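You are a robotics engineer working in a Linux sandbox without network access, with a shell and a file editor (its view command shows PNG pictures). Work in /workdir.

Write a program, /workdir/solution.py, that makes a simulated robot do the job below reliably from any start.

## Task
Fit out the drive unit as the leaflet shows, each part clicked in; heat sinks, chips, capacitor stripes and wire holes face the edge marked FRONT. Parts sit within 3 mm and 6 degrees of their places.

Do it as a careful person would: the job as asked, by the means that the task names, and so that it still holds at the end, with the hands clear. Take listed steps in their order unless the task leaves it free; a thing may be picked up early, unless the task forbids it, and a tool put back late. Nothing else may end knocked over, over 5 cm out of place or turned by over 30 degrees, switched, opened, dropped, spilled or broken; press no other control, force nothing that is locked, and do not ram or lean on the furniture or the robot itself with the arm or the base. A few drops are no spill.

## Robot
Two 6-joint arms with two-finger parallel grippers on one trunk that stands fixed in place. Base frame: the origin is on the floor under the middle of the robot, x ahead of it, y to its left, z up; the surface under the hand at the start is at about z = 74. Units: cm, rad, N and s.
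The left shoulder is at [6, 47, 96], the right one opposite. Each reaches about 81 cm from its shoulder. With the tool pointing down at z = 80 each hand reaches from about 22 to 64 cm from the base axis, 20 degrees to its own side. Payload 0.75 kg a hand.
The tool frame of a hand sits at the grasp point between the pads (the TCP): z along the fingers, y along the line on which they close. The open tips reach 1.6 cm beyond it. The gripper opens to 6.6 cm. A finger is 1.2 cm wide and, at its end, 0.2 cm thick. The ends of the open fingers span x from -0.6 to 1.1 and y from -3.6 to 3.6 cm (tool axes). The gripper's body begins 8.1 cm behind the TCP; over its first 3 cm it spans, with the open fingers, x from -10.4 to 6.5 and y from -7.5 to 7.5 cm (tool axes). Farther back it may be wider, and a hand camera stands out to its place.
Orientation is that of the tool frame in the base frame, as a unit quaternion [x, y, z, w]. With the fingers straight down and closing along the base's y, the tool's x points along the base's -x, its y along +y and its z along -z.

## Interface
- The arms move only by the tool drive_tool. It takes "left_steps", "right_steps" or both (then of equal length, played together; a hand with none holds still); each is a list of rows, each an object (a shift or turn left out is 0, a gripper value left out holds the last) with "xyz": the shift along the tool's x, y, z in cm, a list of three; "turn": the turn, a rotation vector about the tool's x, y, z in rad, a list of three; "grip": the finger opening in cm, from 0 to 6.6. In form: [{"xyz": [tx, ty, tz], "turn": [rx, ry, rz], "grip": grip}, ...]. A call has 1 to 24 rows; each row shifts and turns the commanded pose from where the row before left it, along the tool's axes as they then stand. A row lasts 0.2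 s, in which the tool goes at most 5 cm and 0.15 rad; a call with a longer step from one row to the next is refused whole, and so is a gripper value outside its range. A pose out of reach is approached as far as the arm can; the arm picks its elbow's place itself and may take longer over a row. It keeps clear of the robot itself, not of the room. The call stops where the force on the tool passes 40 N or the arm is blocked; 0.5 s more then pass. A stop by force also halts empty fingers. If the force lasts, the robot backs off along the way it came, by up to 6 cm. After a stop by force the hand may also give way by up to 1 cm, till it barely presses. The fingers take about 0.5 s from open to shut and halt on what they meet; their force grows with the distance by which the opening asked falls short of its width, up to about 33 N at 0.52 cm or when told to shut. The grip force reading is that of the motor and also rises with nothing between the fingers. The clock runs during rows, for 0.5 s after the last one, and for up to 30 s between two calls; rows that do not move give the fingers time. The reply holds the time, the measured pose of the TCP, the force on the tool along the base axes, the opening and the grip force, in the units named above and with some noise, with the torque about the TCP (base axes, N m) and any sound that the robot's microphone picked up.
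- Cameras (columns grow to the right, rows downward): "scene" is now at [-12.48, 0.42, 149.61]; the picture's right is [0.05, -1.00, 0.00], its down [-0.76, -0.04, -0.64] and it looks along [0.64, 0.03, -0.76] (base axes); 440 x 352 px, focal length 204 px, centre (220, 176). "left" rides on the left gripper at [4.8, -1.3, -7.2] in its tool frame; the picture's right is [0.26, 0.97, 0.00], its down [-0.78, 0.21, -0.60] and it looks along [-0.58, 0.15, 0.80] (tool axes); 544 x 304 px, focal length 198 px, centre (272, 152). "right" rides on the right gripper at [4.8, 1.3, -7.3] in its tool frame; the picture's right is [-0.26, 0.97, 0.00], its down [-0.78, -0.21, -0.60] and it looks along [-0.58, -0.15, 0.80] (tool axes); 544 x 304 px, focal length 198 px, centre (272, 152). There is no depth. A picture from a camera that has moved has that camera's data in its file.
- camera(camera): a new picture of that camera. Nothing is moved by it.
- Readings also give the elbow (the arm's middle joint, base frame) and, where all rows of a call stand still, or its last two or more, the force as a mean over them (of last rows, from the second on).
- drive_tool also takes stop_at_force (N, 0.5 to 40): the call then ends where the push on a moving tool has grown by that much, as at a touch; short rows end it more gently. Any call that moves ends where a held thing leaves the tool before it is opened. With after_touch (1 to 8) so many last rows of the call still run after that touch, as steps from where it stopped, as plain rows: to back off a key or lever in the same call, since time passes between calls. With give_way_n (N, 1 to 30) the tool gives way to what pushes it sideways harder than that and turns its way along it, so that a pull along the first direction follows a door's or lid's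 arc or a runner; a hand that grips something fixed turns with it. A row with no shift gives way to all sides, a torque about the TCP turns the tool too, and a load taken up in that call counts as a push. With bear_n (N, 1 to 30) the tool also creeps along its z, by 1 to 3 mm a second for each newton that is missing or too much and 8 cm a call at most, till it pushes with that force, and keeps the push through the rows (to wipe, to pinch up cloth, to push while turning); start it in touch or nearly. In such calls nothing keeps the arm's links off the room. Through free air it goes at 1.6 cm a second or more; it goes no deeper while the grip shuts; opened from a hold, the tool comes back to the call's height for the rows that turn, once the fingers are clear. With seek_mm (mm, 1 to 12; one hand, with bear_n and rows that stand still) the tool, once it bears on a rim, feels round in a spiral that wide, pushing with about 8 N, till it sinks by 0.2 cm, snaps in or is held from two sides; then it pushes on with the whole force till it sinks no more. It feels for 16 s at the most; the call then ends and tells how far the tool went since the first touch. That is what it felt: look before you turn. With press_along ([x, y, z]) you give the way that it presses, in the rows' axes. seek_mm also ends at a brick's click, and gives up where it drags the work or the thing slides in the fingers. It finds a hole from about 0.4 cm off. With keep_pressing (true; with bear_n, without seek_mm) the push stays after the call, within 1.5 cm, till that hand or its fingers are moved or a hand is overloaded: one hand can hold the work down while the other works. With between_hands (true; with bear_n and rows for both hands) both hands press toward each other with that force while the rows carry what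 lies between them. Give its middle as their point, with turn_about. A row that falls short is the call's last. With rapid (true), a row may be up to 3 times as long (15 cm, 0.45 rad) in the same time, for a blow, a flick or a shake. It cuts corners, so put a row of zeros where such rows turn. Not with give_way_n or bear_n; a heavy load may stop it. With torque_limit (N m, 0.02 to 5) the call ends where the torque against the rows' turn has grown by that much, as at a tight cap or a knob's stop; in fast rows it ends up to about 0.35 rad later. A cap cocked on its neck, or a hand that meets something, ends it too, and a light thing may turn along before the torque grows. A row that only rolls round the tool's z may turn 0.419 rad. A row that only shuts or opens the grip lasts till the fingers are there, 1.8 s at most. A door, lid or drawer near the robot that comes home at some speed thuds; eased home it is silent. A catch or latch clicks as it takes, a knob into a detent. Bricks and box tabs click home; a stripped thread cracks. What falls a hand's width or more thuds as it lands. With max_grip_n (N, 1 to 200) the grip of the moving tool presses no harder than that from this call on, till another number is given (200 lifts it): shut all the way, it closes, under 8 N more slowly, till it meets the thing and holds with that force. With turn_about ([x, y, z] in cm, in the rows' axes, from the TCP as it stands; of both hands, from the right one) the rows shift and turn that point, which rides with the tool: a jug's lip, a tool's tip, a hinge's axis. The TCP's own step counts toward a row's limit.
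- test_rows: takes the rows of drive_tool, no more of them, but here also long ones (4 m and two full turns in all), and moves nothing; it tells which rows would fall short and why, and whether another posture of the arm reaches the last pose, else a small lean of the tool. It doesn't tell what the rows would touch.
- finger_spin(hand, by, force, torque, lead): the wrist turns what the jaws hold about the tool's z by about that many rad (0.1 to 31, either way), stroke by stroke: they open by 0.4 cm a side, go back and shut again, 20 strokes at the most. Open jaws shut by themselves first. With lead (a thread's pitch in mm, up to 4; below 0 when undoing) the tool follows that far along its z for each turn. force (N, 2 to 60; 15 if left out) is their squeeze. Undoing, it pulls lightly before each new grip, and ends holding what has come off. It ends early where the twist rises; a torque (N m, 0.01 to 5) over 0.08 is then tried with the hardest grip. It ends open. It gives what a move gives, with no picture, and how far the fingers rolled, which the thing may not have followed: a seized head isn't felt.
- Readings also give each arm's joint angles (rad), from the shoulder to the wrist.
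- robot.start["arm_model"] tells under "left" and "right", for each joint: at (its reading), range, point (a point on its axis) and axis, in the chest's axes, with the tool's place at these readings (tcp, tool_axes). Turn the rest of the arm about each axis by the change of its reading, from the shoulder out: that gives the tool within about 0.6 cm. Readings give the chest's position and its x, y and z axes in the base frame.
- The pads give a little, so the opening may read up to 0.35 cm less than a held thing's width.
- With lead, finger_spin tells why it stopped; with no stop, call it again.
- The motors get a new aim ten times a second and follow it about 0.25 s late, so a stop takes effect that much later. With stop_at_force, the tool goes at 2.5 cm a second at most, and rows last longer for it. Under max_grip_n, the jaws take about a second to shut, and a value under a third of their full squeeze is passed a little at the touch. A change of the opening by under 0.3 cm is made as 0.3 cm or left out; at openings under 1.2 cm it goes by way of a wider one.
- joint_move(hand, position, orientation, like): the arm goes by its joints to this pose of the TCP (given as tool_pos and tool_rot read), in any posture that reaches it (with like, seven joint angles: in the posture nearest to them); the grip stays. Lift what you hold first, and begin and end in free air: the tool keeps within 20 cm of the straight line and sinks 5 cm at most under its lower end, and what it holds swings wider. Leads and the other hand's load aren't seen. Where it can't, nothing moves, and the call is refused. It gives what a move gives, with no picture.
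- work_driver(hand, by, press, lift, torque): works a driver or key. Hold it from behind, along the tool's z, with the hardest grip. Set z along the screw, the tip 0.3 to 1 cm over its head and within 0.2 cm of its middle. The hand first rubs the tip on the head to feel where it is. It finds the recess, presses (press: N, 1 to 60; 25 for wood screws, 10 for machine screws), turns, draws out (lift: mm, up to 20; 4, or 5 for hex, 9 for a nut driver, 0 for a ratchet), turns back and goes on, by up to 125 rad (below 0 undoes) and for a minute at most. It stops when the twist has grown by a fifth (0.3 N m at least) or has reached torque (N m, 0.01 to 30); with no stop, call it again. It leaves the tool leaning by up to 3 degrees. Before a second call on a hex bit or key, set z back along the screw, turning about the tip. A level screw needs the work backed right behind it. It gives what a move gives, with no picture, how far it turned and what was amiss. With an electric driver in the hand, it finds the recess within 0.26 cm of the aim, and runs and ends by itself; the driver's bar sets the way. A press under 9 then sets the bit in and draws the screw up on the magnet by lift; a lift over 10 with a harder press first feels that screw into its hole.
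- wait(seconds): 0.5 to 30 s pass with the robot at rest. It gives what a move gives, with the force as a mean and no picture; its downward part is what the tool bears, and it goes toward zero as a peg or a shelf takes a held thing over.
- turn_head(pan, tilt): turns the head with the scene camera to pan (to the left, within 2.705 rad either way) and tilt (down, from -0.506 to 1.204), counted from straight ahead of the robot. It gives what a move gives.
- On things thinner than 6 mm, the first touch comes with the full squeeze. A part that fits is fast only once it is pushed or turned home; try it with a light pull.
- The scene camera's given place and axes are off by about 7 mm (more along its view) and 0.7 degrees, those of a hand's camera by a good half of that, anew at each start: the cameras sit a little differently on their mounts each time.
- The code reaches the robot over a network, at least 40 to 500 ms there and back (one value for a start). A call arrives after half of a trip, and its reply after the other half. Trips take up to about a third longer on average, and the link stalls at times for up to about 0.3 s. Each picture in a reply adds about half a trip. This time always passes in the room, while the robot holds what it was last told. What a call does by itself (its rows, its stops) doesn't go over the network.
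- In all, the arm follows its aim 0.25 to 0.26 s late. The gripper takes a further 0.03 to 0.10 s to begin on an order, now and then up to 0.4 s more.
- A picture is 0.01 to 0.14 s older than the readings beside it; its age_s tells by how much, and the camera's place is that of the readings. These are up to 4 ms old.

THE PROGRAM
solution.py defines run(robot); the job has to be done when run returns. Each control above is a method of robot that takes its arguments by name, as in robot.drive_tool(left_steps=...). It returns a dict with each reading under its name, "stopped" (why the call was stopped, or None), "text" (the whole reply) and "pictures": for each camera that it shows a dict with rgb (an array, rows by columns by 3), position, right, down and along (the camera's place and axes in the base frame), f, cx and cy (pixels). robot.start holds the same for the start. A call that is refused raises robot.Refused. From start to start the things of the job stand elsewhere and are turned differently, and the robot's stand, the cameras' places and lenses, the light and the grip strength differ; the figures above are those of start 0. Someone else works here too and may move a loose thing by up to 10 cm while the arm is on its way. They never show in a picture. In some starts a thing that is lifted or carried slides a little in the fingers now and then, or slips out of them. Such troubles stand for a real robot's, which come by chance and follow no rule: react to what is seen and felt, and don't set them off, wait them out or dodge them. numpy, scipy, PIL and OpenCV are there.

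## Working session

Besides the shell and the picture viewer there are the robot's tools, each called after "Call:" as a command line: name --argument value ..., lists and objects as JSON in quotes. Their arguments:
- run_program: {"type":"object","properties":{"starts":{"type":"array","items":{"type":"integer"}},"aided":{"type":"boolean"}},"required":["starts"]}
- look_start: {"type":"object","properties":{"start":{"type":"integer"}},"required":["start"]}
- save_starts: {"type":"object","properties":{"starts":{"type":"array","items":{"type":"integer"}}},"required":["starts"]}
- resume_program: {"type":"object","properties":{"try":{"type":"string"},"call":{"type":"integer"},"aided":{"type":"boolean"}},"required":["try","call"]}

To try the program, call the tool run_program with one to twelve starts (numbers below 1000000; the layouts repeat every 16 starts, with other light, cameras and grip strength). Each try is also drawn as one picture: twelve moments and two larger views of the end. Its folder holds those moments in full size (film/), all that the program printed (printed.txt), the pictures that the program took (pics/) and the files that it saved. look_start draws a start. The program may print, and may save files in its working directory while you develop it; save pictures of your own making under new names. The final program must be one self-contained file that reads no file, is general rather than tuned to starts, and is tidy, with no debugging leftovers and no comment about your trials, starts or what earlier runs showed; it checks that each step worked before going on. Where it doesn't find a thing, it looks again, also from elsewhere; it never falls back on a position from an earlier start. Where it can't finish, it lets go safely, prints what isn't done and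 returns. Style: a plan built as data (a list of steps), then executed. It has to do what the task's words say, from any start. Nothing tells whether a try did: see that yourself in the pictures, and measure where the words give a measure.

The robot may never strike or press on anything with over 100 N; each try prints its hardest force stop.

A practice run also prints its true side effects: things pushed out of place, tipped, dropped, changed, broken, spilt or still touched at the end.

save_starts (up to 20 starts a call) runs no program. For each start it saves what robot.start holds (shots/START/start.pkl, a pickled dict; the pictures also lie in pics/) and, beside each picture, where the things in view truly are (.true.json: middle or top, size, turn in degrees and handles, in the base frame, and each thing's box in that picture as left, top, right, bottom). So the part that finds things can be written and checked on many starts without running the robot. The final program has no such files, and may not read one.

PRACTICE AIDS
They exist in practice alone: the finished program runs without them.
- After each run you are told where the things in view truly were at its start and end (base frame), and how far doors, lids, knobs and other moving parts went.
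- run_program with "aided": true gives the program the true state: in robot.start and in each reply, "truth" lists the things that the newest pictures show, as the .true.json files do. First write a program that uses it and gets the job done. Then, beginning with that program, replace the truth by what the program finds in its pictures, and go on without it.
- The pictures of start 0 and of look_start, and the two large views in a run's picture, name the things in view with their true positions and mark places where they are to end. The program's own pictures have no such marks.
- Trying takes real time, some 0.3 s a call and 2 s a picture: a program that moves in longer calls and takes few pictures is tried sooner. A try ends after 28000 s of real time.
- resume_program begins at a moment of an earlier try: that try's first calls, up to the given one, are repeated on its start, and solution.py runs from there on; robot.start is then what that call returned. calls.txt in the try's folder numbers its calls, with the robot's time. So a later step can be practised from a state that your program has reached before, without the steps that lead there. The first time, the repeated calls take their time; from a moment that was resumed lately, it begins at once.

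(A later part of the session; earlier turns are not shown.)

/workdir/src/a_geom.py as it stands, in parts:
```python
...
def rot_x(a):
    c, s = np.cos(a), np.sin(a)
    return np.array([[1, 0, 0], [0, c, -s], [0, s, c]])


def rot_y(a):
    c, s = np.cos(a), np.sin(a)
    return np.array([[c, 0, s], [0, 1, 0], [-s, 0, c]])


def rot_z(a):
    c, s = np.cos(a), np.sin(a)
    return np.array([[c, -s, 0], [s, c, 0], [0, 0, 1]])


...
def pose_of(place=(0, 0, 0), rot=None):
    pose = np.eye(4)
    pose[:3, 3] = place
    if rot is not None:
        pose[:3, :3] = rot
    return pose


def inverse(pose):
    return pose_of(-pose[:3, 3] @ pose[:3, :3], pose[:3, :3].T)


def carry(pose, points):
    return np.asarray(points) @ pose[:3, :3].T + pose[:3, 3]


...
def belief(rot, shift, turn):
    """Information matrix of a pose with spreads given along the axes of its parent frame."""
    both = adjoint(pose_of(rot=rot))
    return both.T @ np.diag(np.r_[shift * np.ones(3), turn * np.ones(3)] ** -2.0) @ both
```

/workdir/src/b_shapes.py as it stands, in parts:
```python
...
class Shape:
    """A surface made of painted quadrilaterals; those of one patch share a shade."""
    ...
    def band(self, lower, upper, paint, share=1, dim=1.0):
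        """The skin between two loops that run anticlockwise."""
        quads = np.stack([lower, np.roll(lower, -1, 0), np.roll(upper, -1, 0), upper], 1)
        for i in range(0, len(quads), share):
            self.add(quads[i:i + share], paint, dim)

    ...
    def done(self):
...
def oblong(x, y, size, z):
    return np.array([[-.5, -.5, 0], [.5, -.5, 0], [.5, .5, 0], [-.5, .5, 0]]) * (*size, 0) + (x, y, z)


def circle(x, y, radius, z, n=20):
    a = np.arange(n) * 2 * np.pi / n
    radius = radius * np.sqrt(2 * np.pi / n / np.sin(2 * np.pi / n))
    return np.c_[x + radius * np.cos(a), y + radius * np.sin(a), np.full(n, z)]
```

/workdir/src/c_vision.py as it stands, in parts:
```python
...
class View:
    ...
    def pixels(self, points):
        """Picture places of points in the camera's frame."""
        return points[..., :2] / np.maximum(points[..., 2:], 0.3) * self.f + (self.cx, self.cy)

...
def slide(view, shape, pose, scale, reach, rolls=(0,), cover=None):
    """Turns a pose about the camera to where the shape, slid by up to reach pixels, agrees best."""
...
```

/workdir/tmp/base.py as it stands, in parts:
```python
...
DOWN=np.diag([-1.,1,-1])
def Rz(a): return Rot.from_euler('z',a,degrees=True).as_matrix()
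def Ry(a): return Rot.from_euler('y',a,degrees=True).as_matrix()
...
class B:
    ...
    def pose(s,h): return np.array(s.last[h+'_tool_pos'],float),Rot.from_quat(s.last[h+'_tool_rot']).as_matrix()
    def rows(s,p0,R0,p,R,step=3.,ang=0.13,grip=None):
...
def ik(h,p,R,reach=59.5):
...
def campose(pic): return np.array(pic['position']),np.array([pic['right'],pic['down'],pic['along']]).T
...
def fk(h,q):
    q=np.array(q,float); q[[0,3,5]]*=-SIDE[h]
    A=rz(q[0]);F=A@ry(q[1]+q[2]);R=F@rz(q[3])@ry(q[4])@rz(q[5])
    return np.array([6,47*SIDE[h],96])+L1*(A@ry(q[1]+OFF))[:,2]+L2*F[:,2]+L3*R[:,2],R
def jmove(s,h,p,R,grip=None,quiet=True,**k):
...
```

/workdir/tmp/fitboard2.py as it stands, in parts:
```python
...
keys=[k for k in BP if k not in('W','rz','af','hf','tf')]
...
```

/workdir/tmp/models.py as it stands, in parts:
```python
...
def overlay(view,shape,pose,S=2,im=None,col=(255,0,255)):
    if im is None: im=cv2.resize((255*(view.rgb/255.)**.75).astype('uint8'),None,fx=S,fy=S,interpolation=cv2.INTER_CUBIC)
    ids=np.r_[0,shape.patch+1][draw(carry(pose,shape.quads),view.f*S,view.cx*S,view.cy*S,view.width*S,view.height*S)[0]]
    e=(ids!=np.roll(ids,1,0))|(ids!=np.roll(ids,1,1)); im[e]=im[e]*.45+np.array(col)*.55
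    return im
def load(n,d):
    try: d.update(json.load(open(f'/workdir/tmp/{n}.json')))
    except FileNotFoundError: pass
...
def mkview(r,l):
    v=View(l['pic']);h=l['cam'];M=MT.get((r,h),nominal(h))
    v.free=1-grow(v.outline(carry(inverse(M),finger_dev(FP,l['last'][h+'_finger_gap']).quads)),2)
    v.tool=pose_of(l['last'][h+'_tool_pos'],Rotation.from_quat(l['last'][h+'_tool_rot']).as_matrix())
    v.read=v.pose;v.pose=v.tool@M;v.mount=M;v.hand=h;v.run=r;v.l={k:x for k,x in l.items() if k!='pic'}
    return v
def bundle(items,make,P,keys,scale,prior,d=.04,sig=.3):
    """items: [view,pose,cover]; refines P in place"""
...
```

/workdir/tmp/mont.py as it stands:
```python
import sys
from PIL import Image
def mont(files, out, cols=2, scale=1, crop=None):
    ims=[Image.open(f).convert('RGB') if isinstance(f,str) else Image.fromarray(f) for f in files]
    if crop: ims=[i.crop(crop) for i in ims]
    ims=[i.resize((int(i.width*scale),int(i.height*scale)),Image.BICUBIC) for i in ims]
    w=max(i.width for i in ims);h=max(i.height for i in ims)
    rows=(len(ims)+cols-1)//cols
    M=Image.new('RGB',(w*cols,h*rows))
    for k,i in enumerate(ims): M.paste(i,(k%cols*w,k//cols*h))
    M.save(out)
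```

```bash
cd /workdir && cat > tmp/lay.py <<'E'
import json,glob
def layout(s):
    d=[]
    for f in sorted(glob.glob(f'/workdir/shots/{s}/pics/*.true.json')):
        for t in json.load(open(f))['things']:
            if not any(t['name']==u['name'] and t['centre']==u['centre'] for u in d): d.append(t)
    return d
if __name__=='__main__':
  for s in range(16):
    d=layout(s)
    sh=lambda n:n.replace(' terminal block','').replace('capacitor','cap').replace('drive unit','B').replace('power card','pc').replace('control card','cc').replace(' fuse','F')
    print(s,len(d),'; '.join(f"{sh(t['name'])} {t['centre'][0]:.0f},{t['centre'][1]:.0f} {t['yaw']:.0f}"+(f" T{t['tilt']} z{t['foot_top_z'][1]-74:.1f}" if t['tilt']>3 else '') for t in sorted(d,key=lambda t:t['name']) if t['name']!='power card'))
E
python3 tmp/lay.py
```

```text
0 16 blueF 24,35 -80 T90 z0.9; cap 43,-25 152; cap 32,-44 93; choke 40,-44 73; choke 47,-44 61; cc 42,22 -90; B 46,-5 83; five-way 61,-36 155; redF 39,35 0 T90 z2.2; relay 60,23 -44; relay 46,44 81; three-way 31,-14 -171; two-way 25,-25 149
1 16 blueF 53,16 99 T90 z0.9; cap 55,-20 -159; cap 55,-30 100; choke 28,-17 44; choke 28,-33 169; cc 42,22 -90; B 43,-3 3; redF 24,43 -87 T90 z0.9; relay 57,21 76; relay 24,-2 -76; relay 60,16 -83; three-way 33,-32 -137; yellowF 40,12 2 T91 z1.0
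2 16 blueF 32,31 59 T90 z0.9; cap 59,-22 -161; cap 49,-24 -56; choke 48,-38 -149; choke 58,-36 -146; cc 52,22 -90; B 49,-5 -90; redF 30,3 102 T90 z0.9; relay 71,17 91; relay 76,29 -70; relay 36,14 -175 T90 z1.8; three-way 64,-19 -162; yellowF 48,43 -34 T90 z0.9
3 16 blueF 32,22 124 T90 z0.9; cap 48,-22 -79; cap 65,-28 -121; choke 38,-33 -49; choke 48,-35 28; cc 52,22 -90; B 48,2 -4; redF 62,20 -142 T90 z0.9; relay 67,39 -154; relay 56,39 141 T90 z1.8; relay 49,-12 28; three-way 54,-18 42; yellowF 75,31 -31 T90 z0.9
4 16 blueF 32,-2 109 T90 z0.9; cap 52,-31 36; cap 57,-27 -85; choke 62,-44 144; cc 52,22 -90; B 48,-8 -87; five-way 41,-34 -46; four-way 50,-36 168; redF 55,12 65 T90 z1.3; relay 33,18 2; relay 46,44 42; relay 65,22 -167; three-way 72,-28 -156
5 16 blueF 59,22 -7 T90 z0.9; cap 49,-25 -153; cap 45,-44 -95; choke 27,-6 -158; choke 42,-27 94; cc 47,22 -90; B 45,-5 -90; redF 49,44 -48 T90 z0.9; relay 60,12 99; relay 61,-8 100; relay 38,11 1 T90 z2.8; three-way 53,-33 142; yellowF 66,26 -20 T90 z0.9
6 16 blueF 29,20 -156 T90 z0.9; cap 56,-30 -76; cap 48,-38 -96; choke 38,-21 52; choke 72,-31 -82; cc 52,22 -90; B 51,-3 -165; redF 71,25 84 T90 z0.9; relay 36,34 -149; relay 62,34 -131; relay 51,39 -107 T90 z1.8; three-way 40,-28 -131; yellowF 66,16 -75 T90 z0.9
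7 16 blueF 36,45 102 T90 z0.9; cap 37,-23 173; cap 40,-34 142; choke 46,-30 112; choke 46,-5 63; cc 37,22 -90; B 30,-4 -89; redF 50,25 -114 T90 z0.9; relay 58,30 146; relay 52,13 -78; relay 34,39 112 T90 z1.8; three-way 43,-24 179; yellowF 28,13 -83 T91 z1.6
8 16 blueF 42,6 -161 T90 z0.9; cap 52,-29 -139; cap 44,-32 -93; choke 40,-24 55; choke 68,-34 156; cc 47,22 -90; B 48,-10 2; redF 26,16 -142 T90 z0.9; relay 60,9 55; relay 68,32 -20; relay 60,15 -163; three-way 26,-9 123; yellowF 51,6 -71 T90 z0.9
9 16 blueF 27,10 130 T90 z0.9; cap 34,-13 -45; cap 57,-19 -69; choke 57,-23 2; choke 27,-4 -1; cc 47,27 -90; B 54,0 -89; redF 57,25 0; relay 69,40 172; relay 36,12 -173; relay 44,18 102; three-way 30,-39 -114; yellowF 35,2 129 T90 z0.9
10 16 blueF 30,32 -130 T90 z0.9; cap 67,-23 110; cap 45,-36 76; choke 60,-27 56; choke 68,-31 43; cc 52,22 -90; B 43,-5 -108; redF 32,16 -52 T90 z0.9; relay 34,42 84; relay 64,24 78; relay 61,9 -180; three-way 67,-15 -180; yellowF 65,32 157 T90 z0.9
11 16 blueF 36,51 146 T90 z0.9; cap 42,-23 176; cap 50,-29 -156; choke 54,-22 -72; choke 36,-21 47; cc 47,27 -90; B 46,-0 37; redF 57,29 90 T90 z0.9; relay 58,20 -65; relay 63,36 117; relay 26,30 29; three-way 31,-32 -121; yellowF 55,47 -32 T90 z0.9
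12 16 cap 35,-25 11; cap 44,-36 -5; choke 63,-28 24; choke 57,-36 -25; cc 47,22 -90; B 44,-5 -90; five-way 42,-25 3; redF 60,33 24 T90 z0.9; relay 47,39 -159 T90 z2.8; relay 31,26 123; relay 58,-1 21; three-way 63,-36 101; yellowF 30,8 159 T90 z0.9
13 16 blueF 32,44 154 T90 z0.9; cap 52,-20 113; cap 56,-29 -40; choke 39,-19 109; choke 47,-26 -67; cc 52,27 -90; B 51,-1 -88; redF 35,30 -175 T90 z0.9; relay 64,39 -55; relay 45,15 149 T90 z2.8; relay 36,12 -170; three-way 63,-38 -97; yellowF 30,23 41 T90 z0.9
14 16 blueF 43,43 -117 T90 z0.9; cap 46,-24 159; cap 59,-29 -45; choke 65,-16 138; choke 42,-36 -21; cc 52,22 -90; B 50,-4 -85; redF 66,32 -6 T90 z0.9; relay 34,40 94; relay 68,25 -105; relay 36,22 -141; three-way 54,-39 24; yellowF 49,35 4 T90 z2.2
15 16 blueF 55,6 94 T90 z0.9; cap 54,-22 103; cap 30,-35 -83; choke 41,-50 -139; choke 56,-31 -18; cc 42,22 -90; B 39,-5 -90; five-way 56,-14 -62; redF 47,38 71 T87 z1.4; relay 54,11 -36; relay 45,46 -34; relay 28,12 -136; yellowF 26,1 -142 T90 z0.9
```

```bash
cd /workdir && cat tmp/crops.py; cat tmp/fitboard2.py; cat tmp/fitfinger.py; python3 - <<'E'
import pickle
for r in ('006_start7','006_start13'):
    L=pickle.load(open(f'runs/{r}/log.pkl','rb'))
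    from collections import Counter
    print(Counter((l['cam'],l['tag'],str(l.get('thing',{}).get('centre')) if l.get('thing') else None) for l in L))
print(L[10].keys())
E
```

```text
import sys,pickle; sys.path.insert(0,'tmp')
from mont import *
from base import *
L=pickle.load(open(f'runs/006_start7/log.pkl','rb'))
ims=[]
for l in L:
    if l.get('thing') and l['tag'] in sys.argv[1].split(','):
        c,C=campose(l['pic']);P=(np.array(l['thing']['centre'])-c)@C
        u,v=P[:2]/P[2]*198.5+[272,152]
        ims.append(cv2.getRectSubPix(l['pic']['rgb'],(130,110),(u,max(v-8,55)))[::-1,::-1])
mont(ims,'tmp/a.png',8,1.8)
__name__='x'
exec(open('tmp/fitboard.py').read())
S=board_dev(BP);t=time.time()
for v in V:init(v,S)
keys=[k for k in BP if k not in('W','rz','af','hf','tf')]
good=sum([sorted([v for v in V if (v.run,v.hand)==c],key=lambda v:-v.match)[:21:3] for c in MT],[])
for it in range(6):
    for v in good:
        F=Fit(v,S,v.T,(1,),PR);v.T,v.match=F.pose,F.match
    s,m=bundle([(v,v.T,None) for v in good],board_dev,BP,keys,1,PR,d=.05*(-1)**it);S=board_dev(BP)
    print(it,time.time()-t,m,np.percentile([v.match for v in good],[10,50,90]))
print(BP);json.dump(BP,open('tmp/BP.json','w'))
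t=time.time()
for v in V:
    F=Fit(v,S,v.T,(2,1,1),PR);v.T,v.match,v.info=F.pose,F.match,F.info
print((time.time()-t)/len(V),np.percentile([v.match for v in V],[1,3,10,50,90]))
pickle.dump([dict(run=v.run,hand=v.hand,T=v.T,match=v.match,info=v.info,tool=v.tool,read=v.read,mount=v.mount,board=v.board,l=v.l) for v in V],open('tmp/poses.pkl','wb'))
exec(open('tmp/models.py').read())
from scipy import ndimage as ndi
from scipy.optimize import least_squares
D={};ex={}
for r in ['005_start15','005_start1','005_start12','005_start5','006_start7']:
    for l in pickle.load(open(f'runs/{r}/log.pkl','rb')):
        h=l['cam']
        if h=='scene':continue
        g=round(l['last'][h+'_finger_gap'],1)
        if g not in(0,1.5,3,4.5,6.6) or (r[2]=='6' and h=='left'):continue
        a=blur(l['pic']['rgb'].astype('f'),.6)
        m=(a.max(2)>125)|((a.max(2)-a.min(2)>24)&(a.max(2)>80))
        D.setdefault((r,h,g),[]).append(m);ex[r,h,g]=l
M={}
for k,ms in D.items():
    m=np.mean(ms,0)<.2
    m=ndi.binary_opening(m);lab,n=ndi.label(~m)
    for i in range(1,n+1):
        ys,xs=np.nonzero(lab==i)
        if ys.min()>100 and ys.max()<300 and xs.min()>0 and xs.max()<543: m[lab==i]=True
    M[k]=m.astype('f')
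cams=sorted({k[:2] for k in M});keys=[k for k in FP];p0=np.array([FP[k] for k in keys]);p=p0.copy()
X_={c:np.zeros(6) for c in cams}
W=np.ones((152,272),'f');W[130:]=.3;W[:90,70:200]=2.5
for sg in(8,8,5,5,3,3,2,2,1.2,1.2,1.2,1.2):
    n=len(p)+6*len(cams);H=np.zeros((n,n));G=np.zeros(n);cost=0
    shapes={g:[finger_dev(dict(zip(keys,p+.03*e)),g).quads for e in np.vstack([np.zeros(len(p)),np.eye(len(p))])] for g in(0,1.5,3,4.5,6.6)}
    for k,m in M.items():
        def R(q,x): return blur(shrink((draw(carry(inverse(pose_of(x[:3])@nominal(k[1])@pose_of(rot=rot_of(x[3:]))),q),198.5,272,152,544,304)[0]>0).astype('f'),2),sg)
        x=X_[k[:2]];S=shapes[k[2]];r0=R(S[0],x);r=(blur(shrink(m,2),sg)-r0)
        J=[(R(q,x)-r0)/.03 for q in S[1:]]+[(R(S[0],x+e*d)-r0)/d for e,d in zip(np.eye(6),[.03]*3+[.004]*3)]
        J=np.array(J).reshape(len(J),-1);w=(W/(1+(r/.3)**2)).ravel()
        ix=np.r_[:len(p),len(p)+6*cams.index(k[:2])+np.arange(6)]
        H[np.ix_(ix,ix)]+=(J*w)@J.T;G[ix]+=(J*w)@r.ravel();cost+=(w*r.ravel()**2).sum()
    sig=np.r_[np.full(len(p),.4),np.tile([.3]*3+[.005]*3,len(cams))];cur=np.r_[p-p0,np.concatenate([X_[c] for c in cams])]
    d=np.linalg.solve(H+np.diag(sig**-2)*3,G-cur/sig**2*3);p+=d[:len(p)]
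    for i,c in enumerate(cams):X_[c]=X_[c]+d[len(p)+6*i:][:6]
print(cost);FP=dict(zip(keys,p.round(3).tolist()));print(FP);json.dump(FP,open('tmp/FP.json','w'))
MT={c:pose_of(x[:3])@nominal(c[1])@pose_of(rot=rot_of(x[3:])) for c,x in X_.items()}
for c in cams:print(c,X_[c][:3],X_[c][3:]/DEG)
pickle.dump(MT,open('tmp/mounts.pkl','wb'))
mont([overlay(View(ex[k]['pic']),finger_dev(FP,k[2]),inverse(MT[k[:2]])) for k in list(M)[1::8]],'tmp/a.png',2,.7)
Counter({('left', 'power card', '[42.5, 32.0, 77.0]'): 8, ('left', 'control card', '[37.0, 22.0, 77.0]'): 8, ('left', 'relay', '[34.2, 39.0, 74.9]'): 8, ('right', 'capacitor', '[37.3, -22.8, 76.0]'): 8, ('right', 'choke', '[46.1, -30.4, 75.2]'): 8, ('left', 'blue fuse', '[36.4, 45.4, 74.4]'): 8, ('left', 'red fuse', '[50.0, 25.3, 74.4]'): 8, ('left', 'yellow fuse', '[28.2, 12.9, 74.8]'): 8, ('right', 'three-way terminal block', '[43.0, -23.5, 75.3]'): 8, ('right', 'five-way terminal block', '[31.8, -35.9, 75.3]'): 8, ('right', 'two-way terminal block', '[27.6, -28.2, 75.3]'): 8, ('right', 'four-way terminal block', '[26.9, -22.8, 75.3]'): 8, ('left', 'finger', None): 7, ('right', 'finger', None): 7, ('left', 'grip', None): 6, ('scene', 'grip', None): 5, ('right', 'x', None): 2, ('left', 'x', None): 1})
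Counter({('left', 'control card', '[52.0, 27.0, 77.0]'): 8, ('left', 'relay', '[45.0, 15.4, 75.4]'): 8, ('left', 'relay', '[35.9, 12.4, 75.8]'): 8, ('right', 'choke', '[38.6, -19.2, 75.2]'): 8, ('left', 'blue fuse', '[32.2, 44.3, 74.4]'): 8, ('left', 'red fuse', '[34.9, 30.0, 74.4]'): 8, ('left', 'yellow fuse', '[30.5, 22.9, 74.4]'): 8, ('right', 'five-way terminal block', '[33.5, -5.2, 75.3]'): 8, ('left', 'finger', None): 7, ('right', 'finger', None): 7, ('left', 'grip', None): 6, ('scene', 'grip', None): 5, ('right', 'x', None): 2, ('left', 'x', None): 1})
dict_keys(['stopped', 'text', 'taken', 'truth', 'pic', 'cam', 'tag', 'last', 'cmd', 'thing'])
```

```bash
cd /workdir && cat > tmp/crops.py <<'E'
import sys,pickle; sys.path.insert(0,'tmp')
from mont import *
from base import *
L=pickle.load(open(f'runs/006_start7/log.pkl','rb'))
ims=[]
for l in L:
    if l.get('thing') and l['tag'] in sys.argv[1].split(','):
        c,C=campose(l['pic']);P=(np.array(l['thing']['centre'])-c)@C
        u,v=P[:2]/P[2]*198.5+[272,152]
        ims.append(cv2.getRectSubPix(l['pic']['rgb'],(110,100),(u,max(v-8,50)))[::-1,::-1])
mont(ims,'tmp/a.png',8,2.1)
E
python3 tmp/crops.py "power card,control card,relay,capacitor,choke,blue fuse,three-way terminal block"
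```

```text
(no output)
```

View /workdir/tmp/a.png

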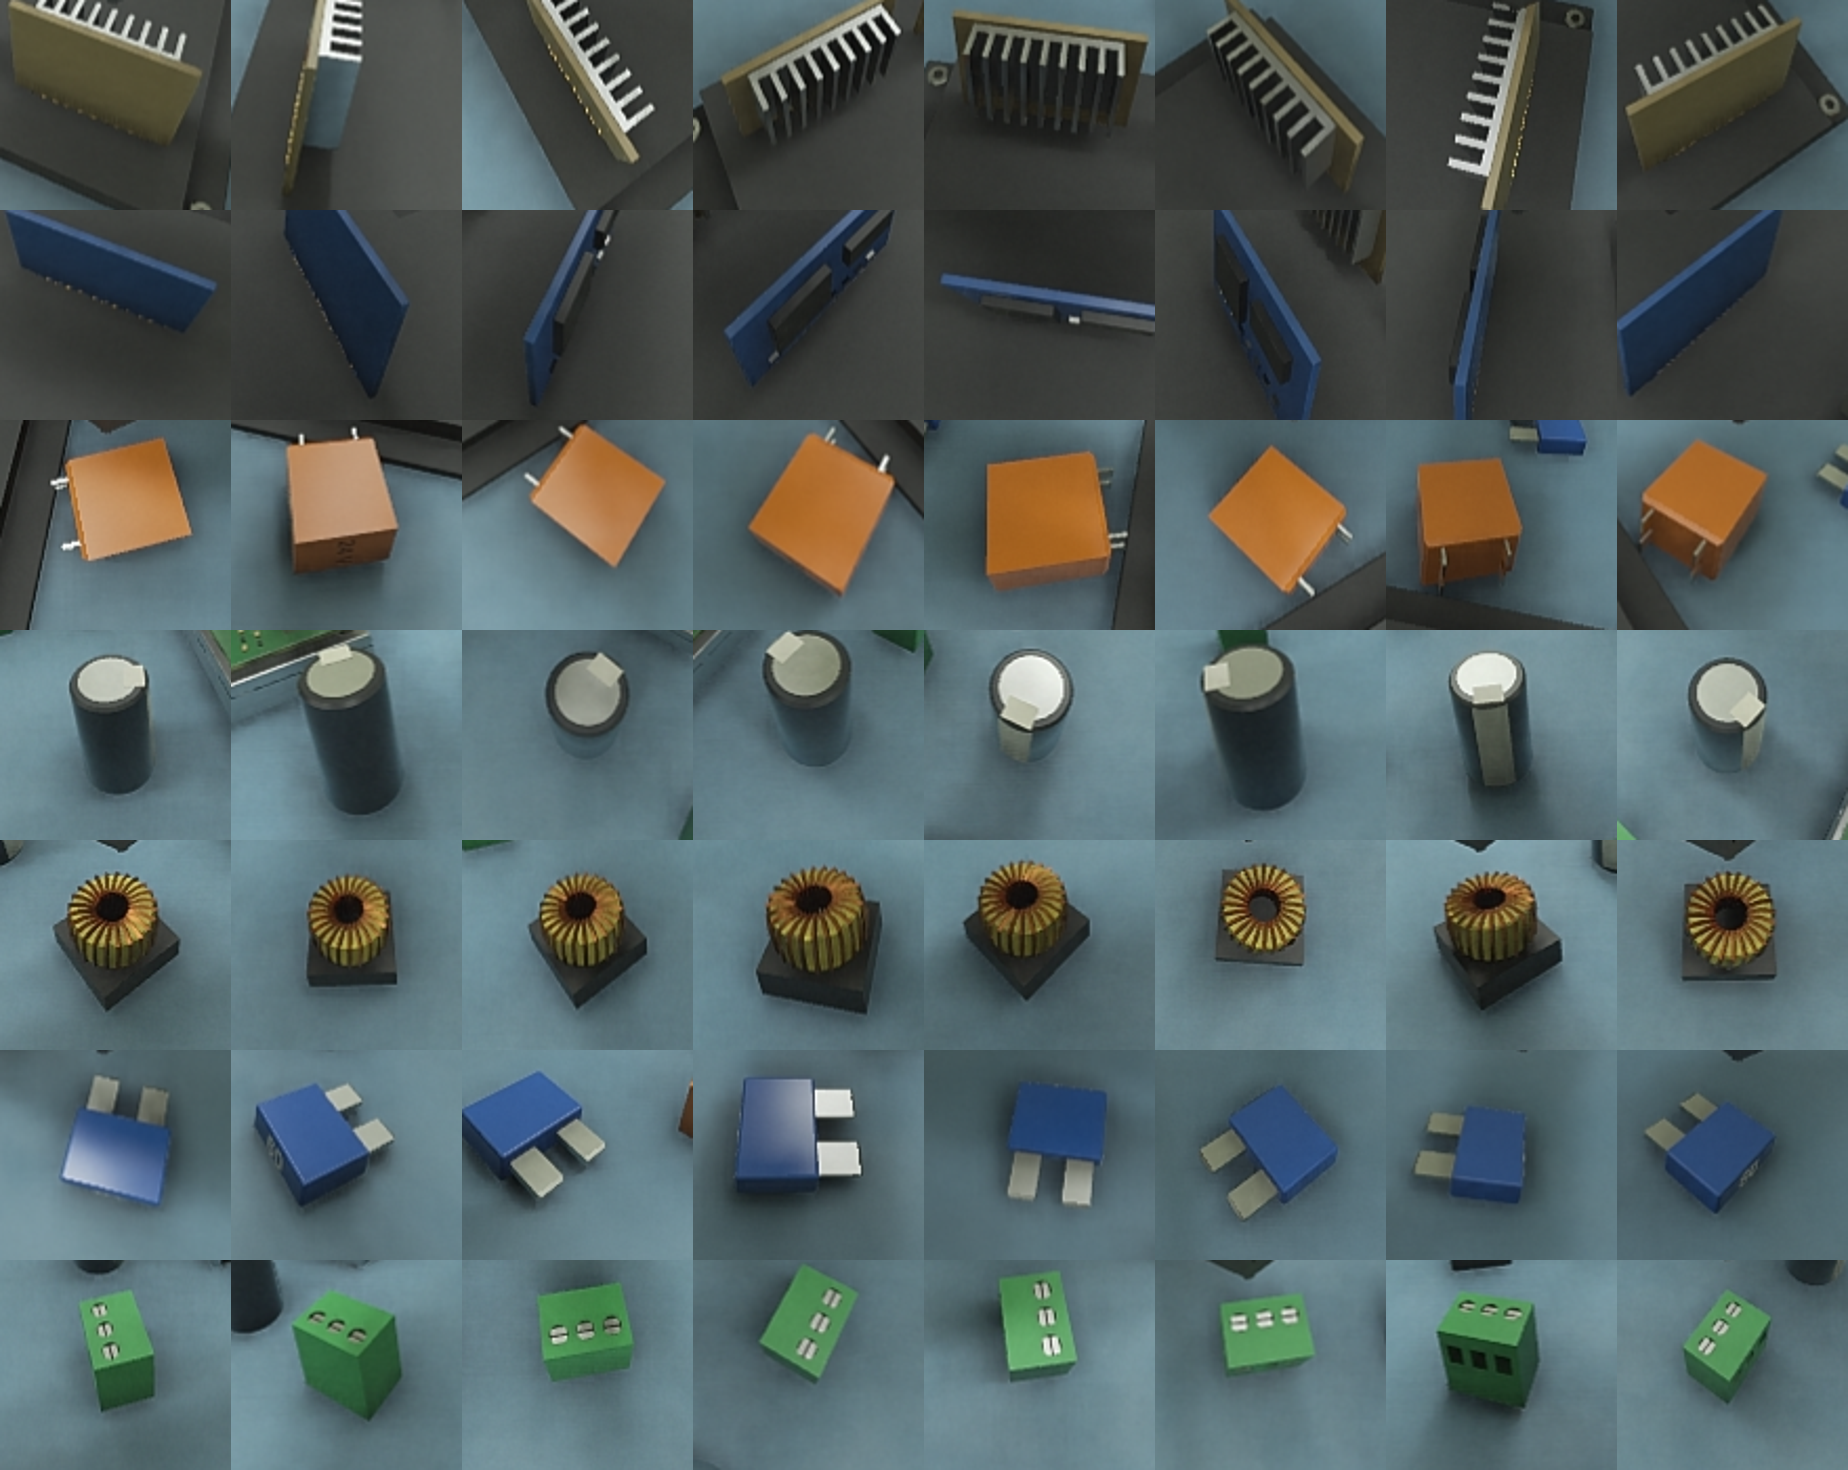

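```bash
cd /workdir && cat > tmp/parts.py <<'E'
exec(open('/workdir/tmp/models.py').read())
PAINT.update(copper=(150,115,45),green=(75,155,85),tan=(150,135,85),navy=(45,80,135),sleeve=(58,66,72))
PP={
'power card':dict(L=5.4,t=.26,H=5.2,tabl=4.1,tabh=1.,sl=4.3,s0=1.8,s1=4.9,sb=.2,sd=.94,ft=.13,gl=3.6,g0=.05,g1=.9),
'control card':dict(L=6.2,t=.26,H=5.2,tabl=4.9,tabh=1.,ax=-1.3,al=2.,a0=3.,a1=4.2,bx=1.4,bl=2.,b0=3.,b1=4.2,cd=.24,gl=4.4,g0=.05,g1=.9),
'relay':dict(W=1.8,D=2.8,H=3.6,b=.6,px=.45,py=.95,pw=.4,pt=.1),
'capacitor':dict(R=1.15,H=3.95,c=.12,r=.87,sw=.75,sd=1.2,s0=.3,ti=.55,th=4.0),
'choke':dict(W=2.8,b=.9,R=1.25,H=2.4,c=.2,r=.42),
'fuse':dict(W=2.9,D=.9,H=3.3,b=1.2,px=.8,pw=.8,pt=.12),
'block':dict(D=1.8,H=2.6,p=.76,e=.2,sy=.2,sr=.26,hw=.45,h0=1.,h1=1.8),
}
try:
    for k,v in json.load(open('/workdir/tmp/PP.json')).items(): PP[k].update(v)
except FileNotFoundError: pass
def front(x,y,w,z0,z1): return np.array([[x-w/2,y,z0],[x+w/2,y,z0],[x+w/2,y,z1],[x-w/2,y,z1]])
def part_dev(kind,P,arg=None):
    s=Shape();globals().update({'_'+k:v for k,v in P.items()})
    if 'card' in kind:
        paint='tan' if kind[0]=='p' else 'navy'
        s.box(0,0,(_L,_t),_tabh,_H,paint);s.box(0,0,(_tabl,_t),0,_tabh,paint)
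        if kind[0]=='p':
            s.box(0,-_t/2-_sb/2,(_sl,_sb),_s0,_s1,'fin','white')
            for x in np.linspace(-1,1,9)*(_sl-_ft)/2: s.box(x,-_t/2-(_sb+_sd)/2,(_ft,_sd-_sb),_s0,_s1,'fin','white')
        else:
            s.box(_ax,-_t/2-_cd/2,(_al,_cd),_a0,_a1,'black');s.box(_bx,-_t/2-_cd/2,(_bl,_cd),_b0,_b1,'black')
    if kind=='relay':
        s.box(0,0,(_W,_D),_b,_H,'orange')
        for x in(-_px,_px):
            for y in(-_py,_py): s.box(x,y,(_pw,_pt),0,_b,'steel')
    if kind=='capacitor':
        s.band(circle(0,0,_R,0),circle(0,0,_R,_H-_c),'sleeve',2);s.band(circle(0,0,_R,_H-_c),circle(0,0,_R-_c,_H),'black',4);s.band(circle(0,0,_R-_c,_H),circle(0,0,_r,_H),'black',20)
        s.cap(circle(0,0,_r,_H),'steel');s.cap(circle(0,0,_R,0)[::-1],'black')
        s.box(0,-_sd+.1,(_sw,.2),_s0,_th-.1,'steel');s.box(0,-(_sd+_ti)/2,(_sw,_sd-_ti),_th-.1,_th,'steel','white')
    if kind=='choke':
        s.box(0,0,(_W,_W),0,_b,'black')
        s.band(circle(0,0,_R,_b),circle(0,0,_R,_H-_c),'copper',2,.8);s.band(circle(0,0,_R,_H-_c),circle(0,0,_R-_c,_H),'copper',4);s.band(circle(0,0,_R-_c,_H),circle(0,0,_r,_H),'copper',4)
        s.band(circle(0,0,_r,_H),circle(0,0,_r,_b),'hole',20)
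    if kind=='fuse':
        s.box(0,0,(_W,_D),_b,_H,arg)
        for x in(-_px,_px): s.box(x,0,(_pw,_pt),0,_b,'steel')
    if kind=='block':
        s.box(0,0,(arg*_p+_e,_D),0,_H,'green')
        for x in (np.arange(arg)-(arg-1)/2)*_p:
            s.cap(circle(x,_sy,_sr,_H+.01,8),'steel');s.add([front(x,-_D/2-.01,_hw,_h0,_h1)],'hole')
    return s.done()
N={'two':2,'three':3,'four':4,'five':5}
def kind_of(name):
    if 'fuse' in name:return 'fuse',name.split()[0]
    if 'block' in name:return 'block',N[name.split('-')[0]]
    return name,None
E
cat > tmp/fitparts.py <<'E'
exec(open('/workdir/tmp/parts.py').read())
G={}
for r in('006_start7','006_start13'):
    for l in pickle.load(open(f'runs/{r}/log.pkl','rb')):
        if l.get('thing') and not(r[-1]=='3' and l['cam']=='right') and not (r[-1]=='7' and l['tag']=='yellow fuse'):
            G.setdefault(kind_of(l['tag'])[0],[]).append(mkview(r,l))
def tray_cover(v,T):
    s=Shape();s.cap(oblong(0,0,(4.9 if v.kind[0]=='p' else 5.8,1.6),.9),'black');return None
ims=[]
for kind in sys.argv[1].split(','):
    V=G[kind];P=PP[kind]
    def mk(P,a):
        if 'card' in kind: return part_dev(kind,{**P,'tabl':.01},a)
        return part_dev(kind,P,a)
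    for v in V:
        th=v.l['thing'];v.kind,v.arg=kind_of(v.l['tag']);S=mk(P,v.arg);mid=(S.low+S.high)/2
        best=(-9,)
        if th['tilt']<10: Rs=[rot_z(th['yaw']*DEG+k*np.pi/2) for k in range(4)]
        else:
            h=th['foot_top_z'][1]-th['foot_top_z'][0]
            B0=rot_x(np.pi/2) if kind=='fuse' or h>2.3 else rot_y(np.pi/2)
            Rs=[rot_z(th['yaw']*DEG+k*np.pi/2)@B0 for k in range(4)]
        for k,R in enumerate(Rs):
            W=pose_of(th['centre']-R@mid,R);T=inverse(v.pose)@W;v.pr=belief(R,(1,1,.5),(.05,.05,.2))
            T=slide(v,S,T,2,30)[1];F=Fit(v,S,T,(2,2,1,1),v.pr)
            if F.match>best[0]:best=(F.match,F.pose,k,v.pr)
        v.match,v.T,v.k,v.pr=best
    print(kind,[v.k for v in V],np.round([v.match for v in V],2))
    fixed={'power card':'L H tabl gl g0 g1','control card':'L H tabl gl g0 g1','relay':'D H','capacitor':'th','choke':'W','fuse':'W H','block':'D'}[kind].split()
    keys=[k for k in P if k not in fixed]
    for it in range(6):
        for a in {v.arg for v in V}:
            g=[v for v in V if v.arg==a and v.match>.55];S=mk(P,a)
            for v in g:
                F=Fit(v,S,v.T,(1,1),v.pr);v.T,v.match=F.pose,F.match
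            s,m=bundle([(v,v.T,None) for v in g],lambda P:mk(P,a),P,keys,1,np.diag([1,1,1,100,100,100.]),d=.04*(-1)**it,sig=.1)
    print(P,np.round([v.match for v in V],2))
    for v in V[::max(1,len(V)//8)][:8]:
        S=mk(P,v.arg);u=v.pixels(carry(v.T,(S.low+S.high)/2))*2
        ims.append(cv2.getRectSubPix(overlay(v,S,v.T),(200,180),tuple(u))[::-1,::-1])
json.dump(PP,open('tmp/PP.json','w'));mont(ims,'tmp/a.png',8,1)
E
time python3 tmp/fitparts.py "power card,control card,relay,capacitor,choke,fuse,block"
```

```text
power card [0, 0, 0, 0, 0, 0, 0, 0] [0.76 0.79 0.88 0.9  0.86 0.87 0.9  0.89]
{'L': 5.4, 't': 0.246, 'H': 5.2, 'tabl': 4.1, 'tabh': 1.491, 'sl': 4.215, 's0': 1.936, 's1': 5.019, 'sb': 0.252, 'sd': 1.011, 'ft': 0.158, 'gl': 3.6, 'g0': 0.05, 'g1': 0.9} [0.93 0.81 0.85 0.94 0.94 0.94 0.89 0.92]
control card [0, 0, 0, 0, 0, 2, 0, 0, 2, 2, 2, 2, 2, 2, 0, 0] [0.86 0.86 0.62 0.72 0.74 0.86 0.9  0.93 0.89 0.76 0.94 0.86 0.91 0.69 0.95 0.9 ]
{'L': 6.2, 't': 0.236, 'H': 5.2, 'tabl': 4.9, 'tabh': 0.658, 'ax': -1.252, 'al': 2.062, 'a0': 2.241, 'a1': 4.27, 'bx': 1.484, 'bl': 1.881, 'b0': 3.319, 'b1': 4.291, 'cd': 0.279, 'gl': 4.4, 'g0': 0.05, 'g1': 0.9} [0.86 0.86 0.68 0.77 0.75 0.87 0.92 0.92 0.88 0.78 0.94 0.86 0.91 0.68 0.96 0.91]
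relay [0, 0, 3, 1, 1, 3, 0, 0, 2, 2, 2, 2, 2, 2, 2, 2, 0, 0, 0, 0, 0, 0, 0, 0] [0.79 0.91 0.83 0.86 0.88 0.84 0.82 0.78 0.78 0.92 0.78 0.84 0.86 0.88 0.73 0.85 0.89 0.88 0.88 0.88 0.86 0.86 0.87 0.84]
{'W': 1.801, 'D': 2.8, 'H': 3.6, 'b': 0.567, 'px': 0.46, 'py': 0.916, 'pw': 0.495, 'pt': 0.006} [0.74 0.8  0.84 0.74 0.9  0.89 0.77 0.69 0.8  0.91 0.81 0.88 0.86 0.88 0.72 0.85 0.89 0.88 0.88 0.88 0.86 0.86 0.87 0.83]
capacitor [0, 0, 0, 0, 0, 0, 0, 0] [0.82 0.79 0.82 0.76 0.67 0.78 0.75 0.71]
{'R': 1.177, 'H': 3.975, 'c': 0.095, 'r': 0.93, 'sw': 0.892, 'sd': 1.116, 's0': 0.159, 'ti': 0.473, 'th': 4.0} [0.89 0.83 0.93 0.87 0.91 0.88 0.91 0.89]
choke [3, 2, 2, 3, 3, 2, 2, 2] [0.44 0.46 0.46 0.45 0.52 0.4  0.44 0.39]
{'W': 2.8, 'b': 0.9, 'R': 1.25, 'H': 2.4, 'c': 0.2, 'r': 0.42} [0.44 0.46 0.46 0.45 0.52 0.4  0.44 0.39]
fuse [0, 0, 0, 2, 2, 0, 0, 0, 0, 2, 0, 0, 2, 0, 0, 0, 0, 2, 0, 0, 0, 0, 0, 0, 0, 0, 0, 0, 0, 2, 0, 0, 0, 0, 0, 0, 0, 0, 0, 0] [0.66 0.87 0.86 0.75 0.85 0.88 0.86 0.83 0.91 0.88 0.75 0.88 0.9  0.88 0.85 0.89 0.84 0.85 0.76 0.82 0.78 0.83 0.75 0.77 0.87 0.85 0.8  0.9  0.89 0.8  0.82 0.82 0.91
 0.89 0.92 0.86 0.87 0.88 0.89 0.9 ]
{'W': 2.9, 'D': 0.823, 'H': 3.3, 'b': 1.191, 'px': 0.833, 'pw': 0.857, 'pt': 0.21} [0.67 0.88 0.9  0.84 0.84 0.9  0.87 0.85 0.92 0.92 0.74 0.88 0.91 0.89 0.86 0.89 0.85 0.91 0.77 0.85 0.77 0.82 0.71 0.81 0.88 0.86 0.82 0.91 0.89 0.8  0.85 0.88 0.91
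 0.89 0.93 0.87 0.88 0.88 0.9  0.89]
block [2, 0, 2, 2, 0, 0, 0, 0, 2, 0, 0, 0, 0, 0, 0, 2, 2, 0, 2, 0, 2, 0, 0, 0, 2, 2, 2, 2, 2, 2, 0, 0] [0.67 0.68 0.57 0.7  0.68 0.76 0.68 0.76 0.49 0.53 0.71 0.61 0.7  0.69 0.73 0.7  0.77 0.66 0.7  0.59 0.62 0.78 0.7  0.72 0.61 0.65 0.62 0.58 0.79 0.66 0.81 0.78]
{'D': 1.8, 'H': 2.568, 'p': 0.754, 'e': 0.243, 'sy': 0.256, 'sr': 0.217, 'hw': 0.456, 'h0': 1.409, 'h1': 2.054} [0.67 0.71 0.67 0.76 0.78 0.81 0.73 0.83 0.49 0.53 0.68 0.54 0.64 0.81 0.69 0.65 0.71 0.76 0.7  0.79 0.63 0.82 0.82 0.81 0.65 0.71 0.68 0.7  0.82 0.7  0.85 0.84]
real	0m35.519s
user	0m35.105s
sys	0m0.191s
```

View /workdir/tmp/a.png

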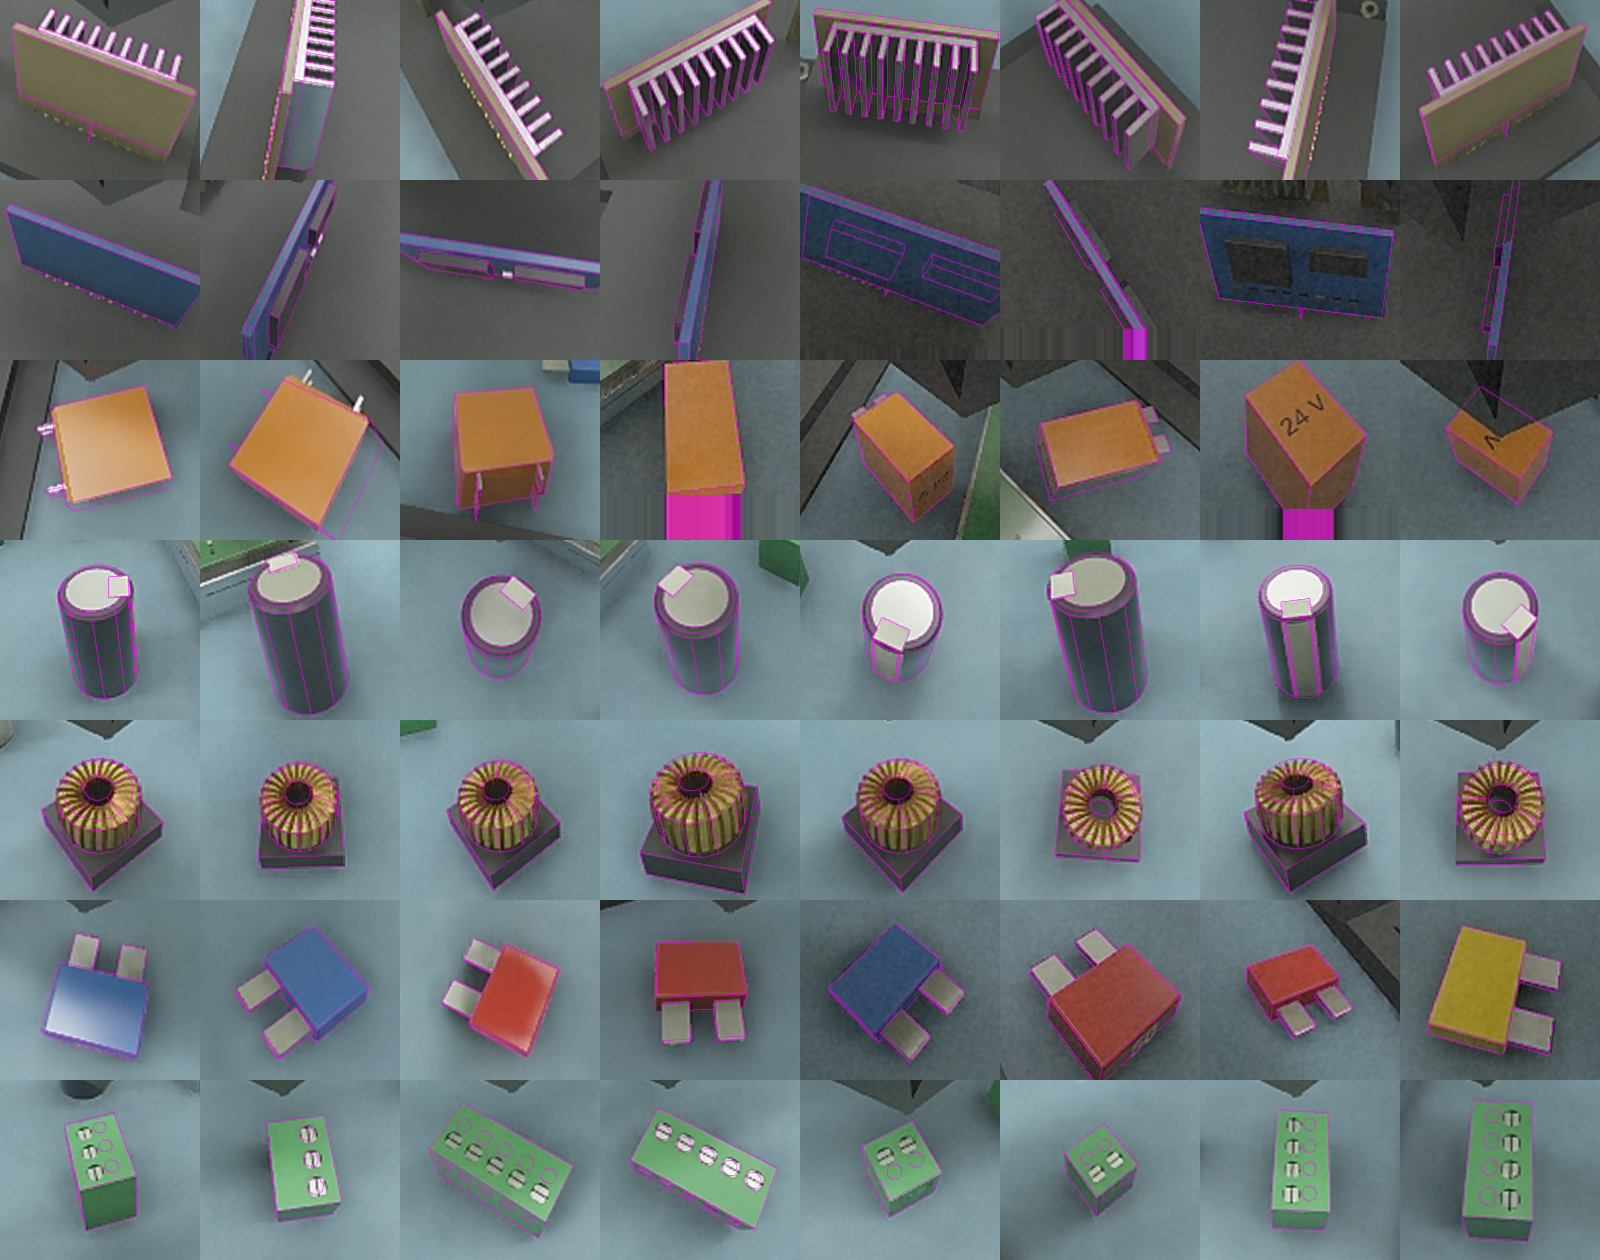

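```bash
cd /workdir
cat tmp/kin3.py; cat tmp/base.py > solution.py; cat >> solution.py <<'E'
def run(robot):
    b=B(robot);out=[]
    for tgt in(dict(left=((40,3,84),DOWN),right=((45,-30,80),Rz(60)@DOWN)),dict(left=((68,25,81),Ry(-25)@Rz(80)@DOWN),right=((30,-15,84),Rz(-70)@DOWN))):
        for h in tgt:b.jmove(h,*tgt[h])
        q0={h:ik(h,*tgt[h]) for h in tgt}
        seq=np.r_[np.arange(1,9),np.arange(7,-9,-1),np.arange(-7,9),8,8,8,-8,-8,-8,8,0,0]/8
        for a in seq:
            k={};qc={}
            for h in tgt:
                qc[h]=q0[h]+a*np.array([.012,-.04,.028,.016,.016,.016]);p,R=fk(h,qc[h]);p0,R0=b.cmd[h]
                k[h+'_steps']=b.rows(p0,R0,p,R,step=.5);b.cmd[h]=(p,R)
            b.last=robot.drive_tool(**k)
            out.append((a,b.last['time'],{h:(qc[h],ik(h,*b.pose(h),reach=60.59),b.last[h+'_joint angles'],b.last[h+'_contact_force'],b.last[h+'_moment']) for h in tgt}))
    pickle.dump(out,open('log.pkl','wb'))
    print({k:v for k,v in b.last.items() if k.startswith('left')})
    print({k:v for k,v in robot.camera(camera='left')['pictures']['left'].items() if k!='rgb'})
E
```

```text
s=open('tmp/kin2.py').read()
exec(s[:s.index('for name in')])
for name in('','grav','lag','grav lag','read'):
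  R=[]
  for k,L in G.items():
    h=k[1];A=[]
    if name=='read':
        for d in L:d['tool']=d['read']@inverse(nominal(h))
    E=np.array([step_between(d['tool'],d['true']) for d in L])
    for d in L:
        q=d['q'];J=jac(h,q);T=d['tool'];Fs=frames(h,q);cols=[J*.04]
        ad=[adjoint(inverse(T)@F) for F in Fs]
        def U(q):
            T=FK(h,q);el=30.6*np.cos(q[1]+.197);wr=el+30*np.cos(q[1]+q[2]);return 1.0*el+1.2*wr+.7*9*T[2,2]-.1*7*T[2,0]
        tau=np.array([(U(q+1e-4*e)-U(q))/1e-4 for e in np.eye(6)])*.1
        cols.append(ad[-1]*[.3,.3,.3,.01,.01,.01]);cols.append(ad[0]*[2,2,2,.03,.03,.03])
        if 'grav' in name: cols+=[J*tau/[1,5,3,.3,.3,.1]*.005,J*np.sign(tau.round(5))*.003]
        if 'lag' in name: cols.append(J*np.tanh((d['qc']-q)/.002)*.002)
        A.append(np.hstack(cols)*w[:,None])
    A=np.array(A);y=E*w
    for i in range(len(L)):
        a=np.vstack(np.delete(A,i,0));x=np.linalg.solve(a.T@a+np.eye(a.shape[1])*.08**2,a.T@np.delete(y,i,0).ravel());R.append((y[i]-A[i]@x)/w)
    if name=='':print('    ',k[0][4:],k[1],(x[:6]*2.3).round(1),(x[6:12]*[.3,.3,.3,.57,.57,.57]).round(2),(x[12:18]*[2,2,2,1.7,1.7,1.7]).round(1))
    if name=='grav lag':print('    ',(x[18:24]*.286).round(1),(x[24:30]*.17).round(2),(x[30:]*.115).round(2))
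  print(name,(np.std(R,0)/[1,1,1,DEG,DEG,DEG]).round(2),(1.48*np.median(np.abs(R),0)/[1,1,1,DEG,DEG,DEG]).round(3))
print(np.median([np.sqrt(np.diag(np.linalg.inv(d['info']))) for d in L],0)/[1,1,1,DEG,DEG,DEG])
```

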